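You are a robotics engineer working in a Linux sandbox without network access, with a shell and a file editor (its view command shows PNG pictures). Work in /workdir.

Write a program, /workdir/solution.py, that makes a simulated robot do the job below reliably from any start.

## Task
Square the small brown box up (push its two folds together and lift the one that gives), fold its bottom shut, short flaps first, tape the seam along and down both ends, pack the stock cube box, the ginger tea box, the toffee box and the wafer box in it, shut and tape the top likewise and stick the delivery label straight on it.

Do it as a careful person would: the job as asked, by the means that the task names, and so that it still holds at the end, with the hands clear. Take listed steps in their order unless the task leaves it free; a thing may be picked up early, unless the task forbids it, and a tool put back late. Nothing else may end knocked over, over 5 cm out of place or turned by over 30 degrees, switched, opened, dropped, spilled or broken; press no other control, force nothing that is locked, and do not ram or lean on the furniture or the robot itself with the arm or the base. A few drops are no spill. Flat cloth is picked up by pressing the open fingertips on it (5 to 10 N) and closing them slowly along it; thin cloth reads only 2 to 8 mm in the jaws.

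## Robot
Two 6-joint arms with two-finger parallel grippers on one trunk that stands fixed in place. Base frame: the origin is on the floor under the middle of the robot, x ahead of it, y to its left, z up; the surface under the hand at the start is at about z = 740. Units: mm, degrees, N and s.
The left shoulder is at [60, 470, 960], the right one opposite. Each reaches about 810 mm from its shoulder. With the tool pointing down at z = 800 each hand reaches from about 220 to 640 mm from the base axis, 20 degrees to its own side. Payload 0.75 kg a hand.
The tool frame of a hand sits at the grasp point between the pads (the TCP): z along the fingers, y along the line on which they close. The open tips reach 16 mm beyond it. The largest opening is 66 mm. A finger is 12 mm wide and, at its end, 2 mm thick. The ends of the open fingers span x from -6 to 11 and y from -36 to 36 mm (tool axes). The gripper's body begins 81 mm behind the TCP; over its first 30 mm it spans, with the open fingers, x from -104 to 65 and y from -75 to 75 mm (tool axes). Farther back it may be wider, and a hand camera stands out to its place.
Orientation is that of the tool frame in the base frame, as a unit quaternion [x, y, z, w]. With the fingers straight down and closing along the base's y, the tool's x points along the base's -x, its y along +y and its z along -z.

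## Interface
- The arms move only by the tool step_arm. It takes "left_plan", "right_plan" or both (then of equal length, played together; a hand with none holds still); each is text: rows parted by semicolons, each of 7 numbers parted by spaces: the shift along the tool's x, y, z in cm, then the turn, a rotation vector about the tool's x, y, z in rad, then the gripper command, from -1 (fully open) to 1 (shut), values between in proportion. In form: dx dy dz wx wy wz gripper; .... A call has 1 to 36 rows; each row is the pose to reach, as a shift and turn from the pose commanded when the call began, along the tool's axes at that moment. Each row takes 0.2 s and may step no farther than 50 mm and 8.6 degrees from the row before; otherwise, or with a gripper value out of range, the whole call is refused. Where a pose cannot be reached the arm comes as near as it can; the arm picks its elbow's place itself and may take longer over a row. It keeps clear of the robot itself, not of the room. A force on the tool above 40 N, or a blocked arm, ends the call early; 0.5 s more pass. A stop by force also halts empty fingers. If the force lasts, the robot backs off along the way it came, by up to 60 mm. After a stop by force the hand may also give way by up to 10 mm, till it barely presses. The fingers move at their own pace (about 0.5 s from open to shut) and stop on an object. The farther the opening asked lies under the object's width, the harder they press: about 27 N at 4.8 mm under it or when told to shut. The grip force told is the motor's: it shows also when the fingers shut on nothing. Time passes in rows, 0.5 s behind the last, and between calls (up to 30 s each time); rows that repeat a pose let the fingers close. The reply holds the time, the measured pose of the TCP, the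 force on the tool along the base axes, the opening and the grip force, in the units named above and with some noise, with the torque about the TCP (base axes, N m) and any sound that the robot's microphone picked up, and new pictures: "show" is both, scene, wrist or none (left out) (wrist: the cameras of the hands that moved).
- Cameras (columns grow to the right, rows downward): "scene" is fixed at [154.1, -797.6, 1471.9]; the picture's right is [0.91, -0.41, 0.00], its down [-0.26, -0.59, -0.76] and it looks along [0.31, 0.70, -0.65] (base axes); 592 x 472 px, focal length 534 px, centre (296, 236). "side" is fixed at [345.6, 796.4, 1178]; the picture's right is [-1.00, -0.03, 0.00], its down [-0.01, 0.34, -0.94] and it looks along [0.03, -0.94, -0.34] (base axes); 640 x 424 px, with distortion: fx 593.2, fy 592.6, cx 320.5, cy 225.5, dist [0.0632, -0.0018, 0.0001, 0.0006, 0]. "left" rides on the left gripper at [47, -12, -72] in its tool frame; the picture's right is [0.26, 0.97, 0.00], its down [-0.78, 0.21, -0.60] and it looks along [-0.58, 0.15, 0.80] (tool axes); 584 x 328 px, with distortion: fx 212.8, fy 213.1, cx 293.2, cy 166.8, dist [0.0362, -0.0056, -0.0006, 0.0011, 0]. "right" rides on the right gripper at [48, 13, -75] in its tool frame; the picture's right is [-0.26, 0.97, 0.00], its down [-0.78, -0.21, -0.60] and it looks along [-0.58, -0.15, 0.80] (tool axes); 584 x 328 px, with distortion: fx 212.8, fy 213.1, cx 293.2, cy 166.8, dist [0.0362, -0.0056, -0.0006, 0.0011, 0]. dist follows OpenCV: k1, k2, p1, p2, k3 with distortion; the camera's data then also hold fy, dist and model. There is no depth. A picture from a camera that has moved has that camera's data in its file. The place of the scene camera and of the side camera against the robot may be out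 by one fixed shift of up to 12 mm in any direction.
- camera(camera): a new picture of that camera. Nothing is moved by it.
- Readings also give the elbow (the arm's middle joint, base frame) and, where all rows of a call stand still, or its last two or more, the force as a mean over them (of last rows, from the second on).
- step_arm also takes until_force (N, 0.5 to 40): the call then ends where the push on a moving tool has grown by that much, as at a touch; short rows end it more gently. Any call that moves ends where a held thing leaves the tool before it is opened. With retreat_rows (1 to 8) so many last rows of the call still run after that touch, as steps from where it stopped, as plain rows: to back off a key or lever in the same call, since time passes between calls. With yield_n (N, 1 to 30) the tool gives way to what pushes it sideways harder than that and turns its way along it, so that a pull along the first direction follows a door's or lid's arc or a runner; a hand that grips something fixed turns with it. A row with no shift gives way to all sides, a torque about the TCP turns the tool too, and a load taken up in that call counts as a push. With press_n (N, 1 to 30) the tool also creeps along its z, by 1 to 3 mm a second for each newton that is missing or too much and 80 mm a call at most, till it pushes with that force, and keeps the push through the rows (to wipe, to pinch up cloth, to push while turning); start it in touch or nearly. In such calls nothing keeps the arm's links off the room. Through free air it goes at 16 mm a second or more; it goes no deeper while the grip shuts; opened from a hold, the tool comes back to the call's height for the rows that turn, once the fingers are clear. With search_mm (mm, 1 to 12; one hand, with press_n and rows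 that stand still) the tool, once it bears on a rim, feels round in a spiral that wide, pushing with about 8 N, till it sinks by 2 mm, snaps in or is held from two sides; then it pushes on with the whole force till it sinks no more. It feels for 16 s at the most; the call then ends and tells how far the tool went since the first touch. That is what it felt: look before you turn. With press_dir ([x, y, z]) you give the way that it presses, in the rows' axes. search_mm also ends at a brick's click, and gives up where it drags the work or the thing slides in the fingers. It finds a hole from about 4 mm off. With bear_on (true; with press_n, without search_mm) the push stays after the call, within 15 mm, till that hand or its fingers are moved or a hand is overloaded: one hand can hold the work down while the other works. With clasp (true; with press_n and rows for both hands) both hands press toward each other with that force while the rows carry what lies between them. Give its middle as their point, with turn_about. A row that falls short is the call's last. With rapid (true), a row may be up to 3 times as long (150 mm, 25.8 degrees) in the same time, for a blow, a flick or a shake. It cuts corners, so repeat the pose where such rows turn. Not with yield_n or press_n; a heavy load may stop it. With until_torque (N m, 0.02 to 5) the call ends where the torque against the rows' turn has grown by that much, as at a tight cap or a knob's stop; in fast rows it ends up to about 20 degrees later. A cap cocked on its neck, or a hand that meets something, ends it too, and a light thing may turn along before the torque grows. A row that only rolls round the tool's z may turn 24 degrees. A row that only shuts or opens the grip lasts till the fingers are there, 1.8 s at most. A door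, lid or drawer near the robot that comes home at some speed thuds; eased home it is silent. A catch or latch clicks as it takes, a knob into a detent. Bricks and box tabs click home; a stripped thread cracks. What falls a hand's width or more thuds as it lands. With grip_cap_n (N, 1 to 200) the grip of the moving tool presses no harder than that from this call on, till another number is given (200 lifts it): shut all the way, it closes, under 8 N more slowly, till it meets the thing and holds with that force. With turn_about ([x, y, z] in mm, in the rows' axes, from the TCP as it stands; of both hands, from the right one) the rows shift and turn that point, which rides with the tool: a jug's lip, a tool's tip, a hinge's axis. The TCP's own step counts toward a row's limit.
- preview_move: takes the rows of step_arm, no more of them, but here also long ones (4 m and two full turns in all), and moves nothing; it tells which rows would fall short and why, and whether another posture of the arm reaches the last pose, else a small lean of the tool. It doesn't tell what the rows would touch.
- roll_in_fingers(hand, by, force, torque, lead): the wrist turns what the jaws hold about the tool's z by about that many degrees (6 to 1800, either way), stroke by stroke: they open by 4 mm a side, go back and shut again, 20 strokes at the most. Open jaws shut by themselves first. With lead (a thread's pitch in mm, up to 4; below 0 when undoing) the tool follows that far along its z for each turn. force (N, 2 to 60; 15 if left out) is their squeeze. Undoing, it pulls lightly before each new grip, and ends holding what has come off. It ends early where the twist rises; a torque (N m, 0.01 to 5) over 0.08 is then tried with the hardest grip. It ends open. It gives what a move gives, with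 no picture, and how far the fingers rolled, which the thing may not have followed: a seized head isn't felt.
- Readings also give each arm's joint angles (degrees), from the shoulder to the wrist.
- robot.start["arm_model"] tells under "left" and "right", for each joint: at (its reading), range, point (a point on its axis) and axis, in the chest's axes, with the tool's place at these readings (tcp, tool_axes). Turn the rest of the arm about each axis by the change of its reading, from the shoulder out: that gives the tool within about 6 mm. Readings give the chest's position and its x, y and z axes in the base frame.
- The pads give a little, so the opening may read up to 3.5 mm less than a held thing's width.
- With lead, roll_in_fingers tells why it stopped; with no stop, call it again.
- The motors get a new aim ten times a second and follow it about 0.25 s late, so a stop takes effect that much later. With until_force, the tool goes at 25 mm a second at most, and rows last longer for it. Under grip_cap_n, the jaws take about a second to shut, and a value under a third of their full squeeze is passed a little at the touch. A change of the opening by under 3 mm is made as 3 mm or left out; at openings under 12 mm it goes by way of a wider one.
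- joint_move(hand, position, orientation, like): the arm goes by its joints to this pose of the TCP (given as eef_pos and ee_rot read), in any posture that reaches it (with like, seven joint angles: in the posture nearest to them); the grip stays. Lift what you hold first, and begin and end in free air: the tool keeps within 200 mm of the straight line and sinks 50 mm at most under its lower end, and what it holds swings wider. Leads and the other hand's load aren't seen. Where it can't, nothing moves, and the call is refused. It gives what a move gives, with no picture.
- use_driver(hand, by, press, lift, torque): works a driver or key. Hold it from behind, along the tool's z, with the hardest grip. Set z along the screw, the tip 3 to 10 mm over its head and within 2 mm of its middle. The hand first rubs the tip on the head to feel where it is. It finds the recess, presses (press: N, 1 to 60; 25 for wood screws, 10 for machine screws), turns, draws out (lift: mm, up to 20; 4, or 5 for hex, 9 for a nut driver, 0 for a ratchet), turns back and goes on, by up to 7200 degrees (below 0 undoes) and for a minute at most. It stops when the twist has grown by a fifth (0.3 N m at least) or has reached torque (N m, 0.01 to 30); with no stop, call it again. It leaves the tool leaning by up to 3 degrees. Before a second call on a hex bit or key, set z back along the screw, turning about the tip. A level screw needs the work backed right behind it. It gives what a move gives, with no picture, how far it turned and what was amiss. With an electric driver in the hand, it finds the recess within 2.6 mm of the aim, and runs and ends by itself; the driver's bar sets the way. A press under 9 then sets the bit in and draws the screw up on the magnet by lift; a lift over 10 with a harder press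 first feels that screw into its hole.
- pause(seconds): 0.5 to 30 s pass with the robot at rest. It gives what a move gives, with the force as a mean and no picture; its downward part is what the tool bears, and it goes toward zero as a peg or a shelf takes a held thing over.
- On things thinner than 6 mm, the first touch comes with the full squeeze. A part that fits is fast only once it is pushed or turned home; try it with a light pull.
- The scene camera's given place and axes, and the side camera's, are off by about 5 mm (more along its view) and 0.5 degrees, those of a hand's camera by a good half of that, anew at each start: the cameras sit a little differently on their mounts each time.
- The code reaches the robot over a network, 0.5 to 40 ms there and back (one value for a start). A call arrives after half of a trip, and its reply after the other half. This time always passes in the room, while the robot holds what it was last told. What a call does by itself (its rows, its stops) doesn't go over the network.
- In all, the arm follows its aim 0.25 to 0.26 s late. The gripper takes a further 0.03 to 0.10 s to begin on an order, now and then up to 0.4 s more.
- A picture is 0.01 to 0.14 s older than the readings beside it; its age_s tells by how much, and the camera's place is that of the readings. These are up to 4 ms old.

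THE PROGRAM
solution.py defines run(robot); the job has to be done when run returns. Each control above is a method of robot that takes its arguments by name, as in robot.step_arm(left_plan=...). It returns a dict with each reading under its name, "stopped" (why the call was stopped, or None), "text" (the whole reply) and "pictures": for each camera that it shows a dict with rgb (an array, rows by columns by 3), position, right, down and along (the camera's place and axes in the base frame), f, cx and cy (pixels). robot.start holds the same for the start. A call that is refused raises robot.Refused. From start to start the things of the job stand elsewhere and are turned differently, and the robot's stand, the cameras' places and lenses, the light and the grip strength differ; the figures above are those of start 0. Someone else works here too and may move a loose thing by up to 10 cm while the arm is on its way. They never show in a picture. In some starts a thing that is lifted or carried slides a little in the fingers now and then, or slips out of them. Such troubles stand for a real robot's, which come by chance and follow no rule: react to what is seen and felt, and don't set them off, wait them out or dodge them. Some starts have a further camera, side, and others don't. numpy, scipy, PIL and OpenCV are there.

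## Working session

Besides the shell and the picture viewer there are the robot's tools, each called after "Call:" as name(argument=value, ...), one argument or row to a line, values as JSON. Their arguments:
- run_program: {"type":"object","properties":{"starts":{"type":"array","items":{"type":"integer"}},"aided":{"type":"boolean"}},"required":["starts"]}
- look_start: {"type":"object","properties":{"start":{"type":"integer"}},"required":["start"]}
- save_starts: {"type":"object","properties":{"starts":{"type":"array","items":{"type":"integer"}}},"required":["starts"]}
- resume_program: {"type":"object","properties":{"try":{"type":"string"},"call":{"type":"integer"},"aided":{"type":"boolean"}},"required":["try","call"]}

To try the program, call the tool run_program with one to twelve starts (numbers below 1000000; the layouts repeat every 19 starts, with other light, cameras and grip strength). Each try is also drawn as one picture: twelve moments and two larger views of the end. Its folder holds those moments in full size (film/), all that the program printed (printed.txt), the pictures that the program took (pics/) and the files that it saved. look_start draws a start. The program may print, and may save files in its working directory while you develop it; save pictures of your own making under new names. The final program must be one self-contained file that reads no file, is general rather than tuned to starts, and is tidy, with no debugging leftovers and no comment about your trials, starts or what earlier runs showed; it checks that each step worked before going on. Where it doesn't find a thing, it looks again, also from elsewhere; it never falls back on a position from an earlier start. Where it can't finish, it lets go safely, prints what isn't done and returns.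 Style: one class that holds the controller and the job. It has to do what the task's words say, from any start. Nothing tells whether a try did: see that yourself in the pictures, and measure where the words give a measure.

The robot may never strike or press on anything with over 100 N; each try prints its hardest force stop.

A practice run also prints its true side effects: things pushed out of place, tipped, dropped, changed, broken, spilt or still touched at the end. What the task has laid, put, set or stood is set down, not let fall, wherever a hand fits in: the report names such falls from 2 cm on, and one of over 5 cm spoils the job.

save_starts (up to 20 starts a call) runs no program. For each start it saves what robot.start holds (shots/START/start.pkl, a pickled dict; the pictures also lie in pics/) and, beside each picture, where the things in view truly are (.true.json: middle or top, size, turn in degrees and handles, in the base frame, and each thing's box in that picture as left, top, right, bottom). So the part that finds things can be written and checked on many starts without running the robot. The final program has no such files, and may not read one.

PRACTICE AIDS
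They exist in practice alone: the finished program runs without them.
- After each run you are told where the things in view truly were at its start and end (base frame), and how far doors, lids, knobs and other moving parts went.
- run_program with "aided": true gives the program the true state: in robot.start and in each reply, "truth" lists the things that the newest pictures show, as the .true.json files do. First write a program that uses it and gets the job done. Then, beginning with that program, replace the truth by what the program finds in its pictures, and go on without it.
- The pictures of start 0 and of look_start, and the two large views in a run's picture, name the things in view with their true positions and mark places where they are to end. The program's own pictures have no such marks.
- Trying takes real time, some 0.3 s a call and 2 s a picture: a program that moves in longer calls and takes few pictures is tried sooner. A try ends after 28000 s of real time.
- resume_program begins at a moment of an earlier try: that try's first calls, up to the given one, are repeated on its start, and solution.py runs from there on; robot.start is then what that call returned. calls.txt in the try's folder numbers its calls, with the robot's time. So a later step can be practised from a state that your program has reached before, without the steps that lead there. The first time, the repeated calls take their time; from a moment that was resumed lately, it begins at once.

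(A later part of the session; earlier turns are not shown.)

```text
truly, at the start (base frame, mm): stock cube box middle [299.0, -31.0, 755.0], turned -13.0 degrees; small brown box inside top [371.0, -224.0, 818.0], turned -106.0 degrees; ginger tea box middle [273.0, 90.0, 760.0], turned 53.0 degrees; toffee box middle [449.0, -19.0, 756.0], turned 66.0 degrees; wafer box middle [518.0, 146.0, 759.0], turned -11.0 degrees; delivery label middle [596.0, 19.0, 815.0], turned -91.0 degrees; small brown box left bottom flap middle [342.0, -179.0, 748.0], turned to 0.0 degrees (shut 90.0, open 0.0); small brown box front bottom flap middle [328.0, -211.0, 742.0], turned to 0.0 degrees (shut 90.0, open 0.0); small brown box left wall middle [424.0, -202.0, 748.0], turned to 2.0 degrees (shut 90.0, open 0.0); small brown box back bottom flap middle [287.0, -355.0, 751.0], turned to 0.0 degrees (shut 90.0, open 0.0); small brown box back wall middle [372.0, -380.0, 751.0], turned to 178.0 degrees (shut 90.0, open 0.0); small brown box left top flap middle [505.0, -226.0, 748.0], turned to 0.0 degrees (shut 90.0, open 0.0); small brown box right bottom flap middle [281.0, -390.0, 744.0], turned to -0.0 degrees (shut 90.0, open 0.0); small brown box front top flap middle [499.0, -261.0, 742.0], turned to 0.0 degrees (shut 90.0, open 0.0); small brown box right wall middle [362.0, -414.0, 744.0], turned to 2.0 degrees (shut 90.0, open 0.0); small brown box back top flap middle [457.0, -405.0, 751.0], turned to 0.0 degrees (shut 90.0, open 0.0)
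truly, at the end (base frame, mm): small brown box middle [386.0, -54.0, 792.0], turned -30.0 degrees; stock cube box middle [322.0, -56.0, 762.0], turned 150.0 degrees; small brown box inside top [347.0, -121.0, 748.0], turned -30.0 degrees; ginger tea box middle [372.0, -184.0, 767.0], turned -30.0 degrees; toffee box middle [281.0, -128.0, 763.0], turned 151.0 degrees; wafer box middle [408.0, -112.0, 766.0], turned -27.0 degrees; delivery label middle [344.0, -127.0, 845.0], turned -119.0 degrees; small brown box back top flap middle [328.0, -154.0, 843.0], turned to 90.2 degrees (shut 90.0, open 0.0); red tape gun middle [391.0, -665.0, 769.0], turned 21.0 degrees; small brown box back wall middle [309.0, -187.0, 792.0], turned to 90.4 degrees (shut 90.0, open 0.0); small brown box right top flap middle [411.0, -158.0, 839.0], turned to 89.9 degrees (shut 90.0, open 0.0); small brown box right wall middle [444.0, -178.0, 792.0], turned to 89.6 degrees (shut 90.0, open 0.0); small brown box front top flap middle [367.0, -87.0, 843.0], turned to 90.2 degrees (shut 90.0, open 0.0); small brown box left top flap middle [284.0, -83.0, 839.0], turned to 89.9 degrees (shut 90.0, open 0.0)
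truly, parts that move: small brown box left bottom flap turns from 90 (shut) to 0 (open) degrees: 0 at the start, 0 to 128 on the way, 89.7 at the end; small brown box front bottom flap turns from 90 (shut) to 0 (open) degrees: 0 at the start, -1.5 to 90.3 on the way, 90 at the end; small brown box left wall turns from 90 (shut) to 0 (open) degrees: 2 at the start, 2 to 91.6 on the way, 89.6 at the end; small brown box back bottom flap turns from 90 (shut) to 0 (open) degrees: 0 at the start, -10.2 to 90.3 on the way, 90 at the end; small brown box back wall turns from 90 (shut) to 0 (open) degrees: 178 at the start, 88.4 to 178 on the way, 90.4 at the end; small brown box left top flap turns from 90 (shut) to 0 (open) degrees: 0 at the start, 0 to 117.5 on the way, 89.9 at the end; small brown box right bottom flap turns from 90 (shut) to 0 (open) degrees: -0 at the start, -0 to 116 on the way, 89.7 at the end; small brown box front top flap turns from 90 (shut) to 0 (open) degrees: 0 at the start, -18.5 to 90.3 on the way, 90.2 at the end
Could not shut and tape its bottom: the long flaps are not down.
The label lies 3 mm and 0 degrees off its place.
The box is packed, taped and labelled.

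start 90: the program ran to its end; ended at 1704 s after 649 calls; force stops 0; side effects: none; picture: runs/084_start90/film.png
truly, at the start (base frame, mm): small brown box middle [390.0, -75.0, 742.0], turned -90.0 degrees; stock cube box middle [315.0, 94.0, 755.0], turned -118.0 degrees; small brown box inside top [345.0, -75.0, 818.0], turned -90.0 degrees; ginger tea box middle [398.0, 232.0, 760.0], turned 9.0 degrees; toffee box middle [455.0, 147.0, 756.0], turned -86.0 degrees; wafer box middle [436.0, 321.0, 759.0], turned 7.0 degrees; delivery label middle [545.0, 180.0, 815.0], turned -90.0 degrees; small brown box left bottom flap middle [305.0, -40.0, 748.0], turned to 0.0 degrees (shut 90.0, open 0.0); small brown box left wall middle [390.0, -40.0, 748.0], turned to 2.0 degrees (shut 90.0, open 0.0); small brown box front bottom flap middle [301.0, -75.0, 742.0], turned to 0.0 degrees (shut 90.0, open 0.0); small brown box back bottom flap middle [301.0, -225.0, 751.0], turned to 0.0 degrees (shut 90.0, open 0.0); small brown box back wall middle [390.0, -225.0, 751.0], turned to 178.0 degrees (shut 90.0, open 0.0); small brown box left top flap middle [475.0, -40.0, 748.0], turned to 0.0 degrees (shut 90.0, open 0.0); label feeder middle [571.0, 180.0, 777.0], turned -90.0 degrees; small brown box front top flap middle [479.0, -75.0, 742.0], turned to 0.0 degrees (shut 90.0, open 0.0); small brown box right bottom flap middle [305.0, -260.0, 744.0], turned to -0.0 degrees (shut 90.0, open 0.0)
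truly, at the end (base frame, mm): small brown box middle [412.0, -54.0, 792.0], turned -34.0 degrees; stock cube box middle [359.0, -58.0, 762.0], turned -34.0 degrees; small brown box inside top [369.0, -117.0, 748.0], turned -34.0 degrees; ginger tea box middle [440.0, -108.0, 767.0], turned -37.0 degrees; toffee box middle [308.0, -126.0, 763.0], turned -34.0 degrees; wafer box middle [393.0, -183.0, 766.0], turned -36.0 degrees; delivery label middle [370.0, -112.0, 845.0], turned -124.0 degrees; red tape gun middle [417.0, -493.0, 769.0], turned 9.0 degrees; small brown box back top flap middle [348.0, -150.0, 843.0], turned to 90.2 degrees (shut 90.0, open 0.0); small brown box back wall middle [327.0, -181.0, 792.0], turned to 90.3 degrees (shut 90.0, open 0.0); small brown box right top flap middle [430.0, -159.0, 839.0], turned to 90.0 degrees (shut 90.0, open 0.0); small brown box right wall middle [462.0, -180.0, 792.0], turned to 89.7 degrees (shut 90.0, open 0.0); small brown box front top flap middle [391.0, -85.0, 843.0], turned to 90.3 degrees (shut 90.0, open 0.0); small brown box left top flap middle [308.0, -76.0, 839.0], turned to 90.0 degrees (shut 90.0, open 0.0)
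truly, parts that move: small brown box left bottom flap turns from 90 (shut) to 0 (open) degrees: 0 at the start, 0 to 123.7 on the way, 89.7 at the end; small brown box left wall turns from 90 (shut) to 0 (open) degrees: 2 at the start, 2 to 93.2 on the way, 89.7 at the end; small brown box front bottom flap turns from 90 (shut) to 0 (open) degrees: 0 at the start, -0.3 to 90.3 on the way, 90 at the end; small brown box back bottom flap turns from 90 (shut) to 0 (open) degrees: 0 at the start, -11.3 to 90.3 on the way, 90 at the end; small brown box back wall turns from 90 (shut) to 0 (open) degrees: 178 at the start, 86.8 to 178 on the way, 90.3 at the end; small brown box left top flap turns from 90 (shut) to 0 (open) degrees: 0 at the start, 0 to 120.9 on the way, 90 at the end; small brown box front top flap turns from 90 (shut) to 0 (open) degrees: 0 at the start, -17.8 to 90.3 on the way, 90.3 at the end; small brown box right bottom flap turns from 90 (shut) to 0 (open) degrees: -0 at the start, -0 to 133.6 on the way, 89.7 at the end
Could not pack 1 of the goods: a move was stopped in row 8 (right hand): the held thing left the tool; the commanded pose is now the measured one.
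Could not pack 1 of the goods: a move was stopped in row 6 (right hand): the held thing left the tool; the commanded pose is now the measured one.
Could not pack 1 of the goods: the fingers missed the stock cube box.
Could not pack 3 of the goods: a move was stopped in row 4 (left hand): the held thing left the tool; the commanded pose is now the measured one.
Could not pack 3 of the goods: a move was stopped in row 6 (left hand): the held thing left the tool; the commanded pose is now the measured one.
The label lies 3 mm and 0 degrees off its place.
The box is packed, taped and labelled.

start 91: the program ran to its end; ended at 1675 s after 612 calls; force stops 1, the hardest at 41 N; side effects: none; picture: runs/084_start91/film.png
truly, at the start (base frame, mm): stock cube box middle [253.0, 12.0, 755.0], turned 117.0 degrees; small brown box inside top [227.0, -202.0, 818.0], turned -76.0 degrees; ginger tea box middle [280.0, 212.0, 760.0], turned -116.0 degrees; toffee box middle [389.0, -7.0, 756.0], turned -14.0 degrees; wafer box middle [370.0, 105.0, 759.0], turned -82.0 degrees; delivery label middle [529.0, -11.0, 815.0], turned -86.0 degrees; small brown box left top flap middle [344.0, -137.0, 748.0], turned to 0.0 degrees (shut 90.0, open 0.0); label feeder middle [555.0, -9.0, 777.0], turned -86.0 degrees; small brown box front top flap middle [356.0, -170.0, 742.0], turned to 0.0 degrees (shut 90.0, open 0.0); small brown box left wall middle [262.0, -157.0, 748.0], turned to 2.0 degrees (shut 90.0, open 0.0); small brown box back top flap middle [392.0, -315.0, 751.0], turned to 0.0 degrees (shut 90.0, open 0.0); small brown box back wall middle [306.0, -337.0, 751.0], turned to 178.0 degrees (shut 90.0, open 0.0); small brown box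 right top flap middle [397.0, -350.0, 744.0], turned to -0.0 degrees (shut 90.0, open 0.0); small brown box right wall middle [314.0, -371.0, 744.0], turned to 2.0 degrees (shut 90.0, open 0.0); small brown box back bottom flap middle [220.0, -358.0, 751.0], turned to 0.0 degrees (shut 90.0, open 0.0); small brown box left bottom flap middle [179.0, -177.0, 748.0], turned to 0.0 degrees (shut 90.0, open 0.0)
truly, at the end (base frame, mm): small brown box middle [304.0, -160.0, 792.0], turned -2.0 degrees; stock cube box middle [258.0, -195.0, 762.0], turned -2.0 degrees; small brown box inside top [301.0, -237.0, 748.0], turned -2.0 degrees; ginger tea box middle [357.0, -280.0, 767.0], turned -179.0 degrees; toffee box middle [256.0, -274.0, 763.0], turned 177.0 degrees; wafer box middle [361.0, -198.0, 766.0], turned 179.0 degrees; delivery label middle [303.0, -211.0, 845.0], turned -93.0 degrees; small brown box back top flap middle [301.0, -276.0, 843.0], turned to 90.2 degrees (shut 90.0, open 0.0); small brown box back wall middle [300.0, -314.0, 792.0], turned to 90.2 degrees (shut 90.0, open 0.0); small brown box right top flap middle [375.0, -239.0, 839.0], turned to 90.0 degrees (shut 90.0, open 0.0); small brown box left top flap middle [228.0, -235.0, 839.0], turned to 90.0 degrees (shut 90.0, open 0.0); small brown box front top flap middle [303.0, -198.0, 843.0], turned to 90.3 degrees (shut 90.0, open 0.0); red tape gun middle [423.0, -553.0, 769.0], turned 19.0 degrees; small brown box right wall middle [413.0, -241.0, 792.0], turned to 89.8 degrees (shut 90.0, open 0.0); small brown box left wall middle [190.0, -234.0, 792.0], turned to 89.8 degrees (shut 90.0, open 0.0); small brown box back bottom flap middle [301.0, -276.0, 742.0], turned to 90.0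 degrees (shut 90.0, open 0.0)
truly, parts that move: small brown box left top flap turns from 90 (shut) to 0 (open) degrees: 0 at the start, 0 to 120.3 on the way, 90 at the end; small brown box front top flap turns from 90 (shut) to 0 (open) degrees: 0 at the start, -20.5 to 90.3 on the way, 90.3 at the end; small brown box left wall turns from 90 (shut) to 0 (open) degrees: 2 at the start, 2 to 93.6 on the way, 89.8 at the end; small brown box back top flap turns from 90 (shut) to 0 (open) degrees: 0 at the start, -24.9 to 90.3 on the way, 90.2 at the end; small brown box back wall turns from 90 (shut) to 0 (open) degrees: 178 at the start, 86.4 to 178 on the way, 90.2 at the end; small brown box right top flap turns from 90 (shut) to 0 (open) degrees: -0 at the start, -0 to 122.5 on the way, 90 at the end; small brown box right wall turns from 90 (shut) to 0 (open) degrees: 2 at the start, 2 to 93.6 on the way, 89.8 at the end; small brown box back bottom flap turns from 90 (shut) to 0 (open) degrees: 0 at the start, -10.2 to 90.3 on the way, 90 at the end
Could not find the things: the pictures of the flat box do not agree.
Could not shut and tape its bottom: the long flap has jammed on a short one.
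The label lies 2 mm and 2 degrees off its place.
The box is packed, taped and labelled.

start 92: the program ran to its end; ended at 1447 s after 549 calls; force stops 0; side effects: none; picture: runs/084_start92/film.png
truly, at the start (base frame, mm): small brown box middle [385.0, -172.0, 742.0], turned -81.0 degrees; stock cube box middle [573.0, -48.0, 755.0], turned -34.0 degrees; small brown box inside top [341.0, -179.0, 818.0], turned -81.0 degrees; ginger tea box middle [416.0, 97.0, 760.0], turned -3.0 degrees; toffee box middle [485.0, 173.0, 756.0], turned -11.0 degrees; wafer box middle [441.0, 8.0, 759.0], turned 174.0 degrees; delivery label middle [642.0, 94.0, 815.0], turned -89.0 degrees; small brown box back bottom flap middle [321.0, -334.0, 751.0], turned to 0.0 degrees (shut 90.0, open 0.0); small brown box back wall middle [408.0, -320.0, 751.0], turned to 178.0 degrees (shut 90.0, open 0.0); small brown box front bottom flap middle [297.0, -186.0, 742.0], turned to 0.0 degrees (shut 90.0, open 0.0); small brown box left bottom flap middle [295.0, -151.0, 748.0], turned to 0.0 degrees (shut 90.0, open 0.0); small brown box left wall middle [379.0, -137.0, 748.0], turned to 2.0 degrees (shut 90.0, open 0.0); small brown box right bottom flap middle [330.0, -368.0, 744.0], turned to -0.0 degrees (shut 90.0, open 0.0); small brown box right wall middle [414.0, -355.0, 744.0], turned to 2.0 degrees (shut 90.0, open 0.0); small brown box back top flap middle [496.0, -306.0, 751.0], turned to 0.0 degrees (shut 90.0, open 0.0); small brown box front top flap middle [472.0, -158.0, 742.0], turned to 0.0 degrees (shut 90.0, open 0.0)
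truly, at the end (base frame, mm): stock cube box middle [374.0, -53.0, 762.0], turned 146.0 degrees; small brown box inside top [393.0, -115.0, 748.0], turned -34.0 degrees; ginger tea box middle [416.0, -183.0, 767.0], turned 152.0 degrees; toffee box middle [330.0, -121.0, 763.0], turned 147.0 degrees; wafer box middle [457.0, -112.0, 766.0], turned -32.0 degrees; delivery label middle [642.0, 94.0, 815.0], turned -89.0 degrees; small brown box back top flap middle [372.0, -147.0, 843.0], turned to 90.2 degrees (shut 90.0, open 0.0); small brown box back wall middle [351.0, -179.0, 792.0], turned to 90.1 degrees (shut 90.0, open 0.0); small brown box right top flap middle [454.0, -156.0, 839.0], turned to 90.0 degrees (shut 90.0, open 0.0); small brown box right wall middle [486.0, -177.0, 792.0], turned to 89.9 degrees (shut 90.0, open 0.0); small brown box left top flap middle [332.0, -74.0, 839.0], turned to 90.0 degrees (shut 90.0, open 0.0)
truly, parts that move: small brown box back bottom flap turns from 90 (shut) to 0 (open) degrees: 0 at the start, -10.9 to 90.3 on the way, 90 at the end; small brown box back wall turns from 90 (shut) to 0 (open) degrees: 178 at the start, 90.1 to 178 on the way, 90.1 at the end; small brown box front bottom flap turns from 90 (shut) to 0 (open) degrees: 0 at the start, -1.5 to 90.3 on the way, 90 at the end; small brown box left bottom flap turns from 90 (shut) to 0 (open) degrees: 0 at the start, 0 to 122.6 on the way, 89.7 at the end; small brown box left wall turns from 90 (shut) to 0 (open) degrees: 2 at the start, 2 to 89.9 on the way, 89.9 at the end; small brown box right bottom flap turns from 90 (shut) to 0 (open) degrees: -0 at the start, -0 to 122 on the way, 89.7 at the end; small brown box right wall turns from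 90 (shut) to 0 (open) degrees: 2 at the start, 2 to 89.9 on the way, 89.9 at the end; small brown box back top flap turns from 90 (shut) to 0 (open) degrees: 0 at the start, -24.6 to 90.3 on the way, 90.2 at the end
Could not stick the label on: the feeder is not to be seen.
Could not stick the label on: the feeder is not to be seen.
Could not stick the label on: the feeder is not to be seen.
Could not stick the label on: the feeder is not to be seen.
Could not stick the label on: the feeder is not to be seen.
Not done: stick the label on, clear the hands.
```

```bash
cd /workdir && ls && wc src/*.py && cat lg
```

```text
dev
exp
lg
lt
mk.sh
mk2.sh
pics
runs
shots
solution.py
sq
src
src_old
start0
tools
trs
view
   212   1211   7833 src/a_geom.py
    43    294   1850 src/b_box.py
    97    644   5202 src/b_see.py
   113    855   5932 src/b_things.py
   229   2126  12566 src/b_ways.py
   369   2475  19790 src/c_ctrl.py
   120    924   7886 src/d_look.py
   138   1015   8536 src/e_find.py
   157    945   8548 src/f_carry.py
   688   4427  38599 src/g_job.py
     4      3     43 src/z_run.py
  2170  14919 116785 total
#!/bin/bash
# lg run from to [regex to drop]
awk -v a=$2 -v b=$3 '{n=($1=="fit"||$1==">"||$1=="TROUBLE")?$2:($1!~/^[0-9]+$/)?m:$1; m=n; if(n+0>=a&&n+0<=b)print}' /workdir/runs/$1/log.txt | grep -Ev "${4:-travel.*\| *$}" | sed -E 's/ t=[0-9]+//; s/\/move//; s/^([0-9]+ |fit [0-9]+ )([a-z_]+\/)*([a-z_]+\/[a-z_]+:)/\1\3/; s/ w66.0| w65.9| w66.1| w0.0| w0.1//g; s/ \| *$//; s/ \|//g; s/-0([] ])/0\1/g; s/; the commanded.*//; s/a move ended early: //'
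```

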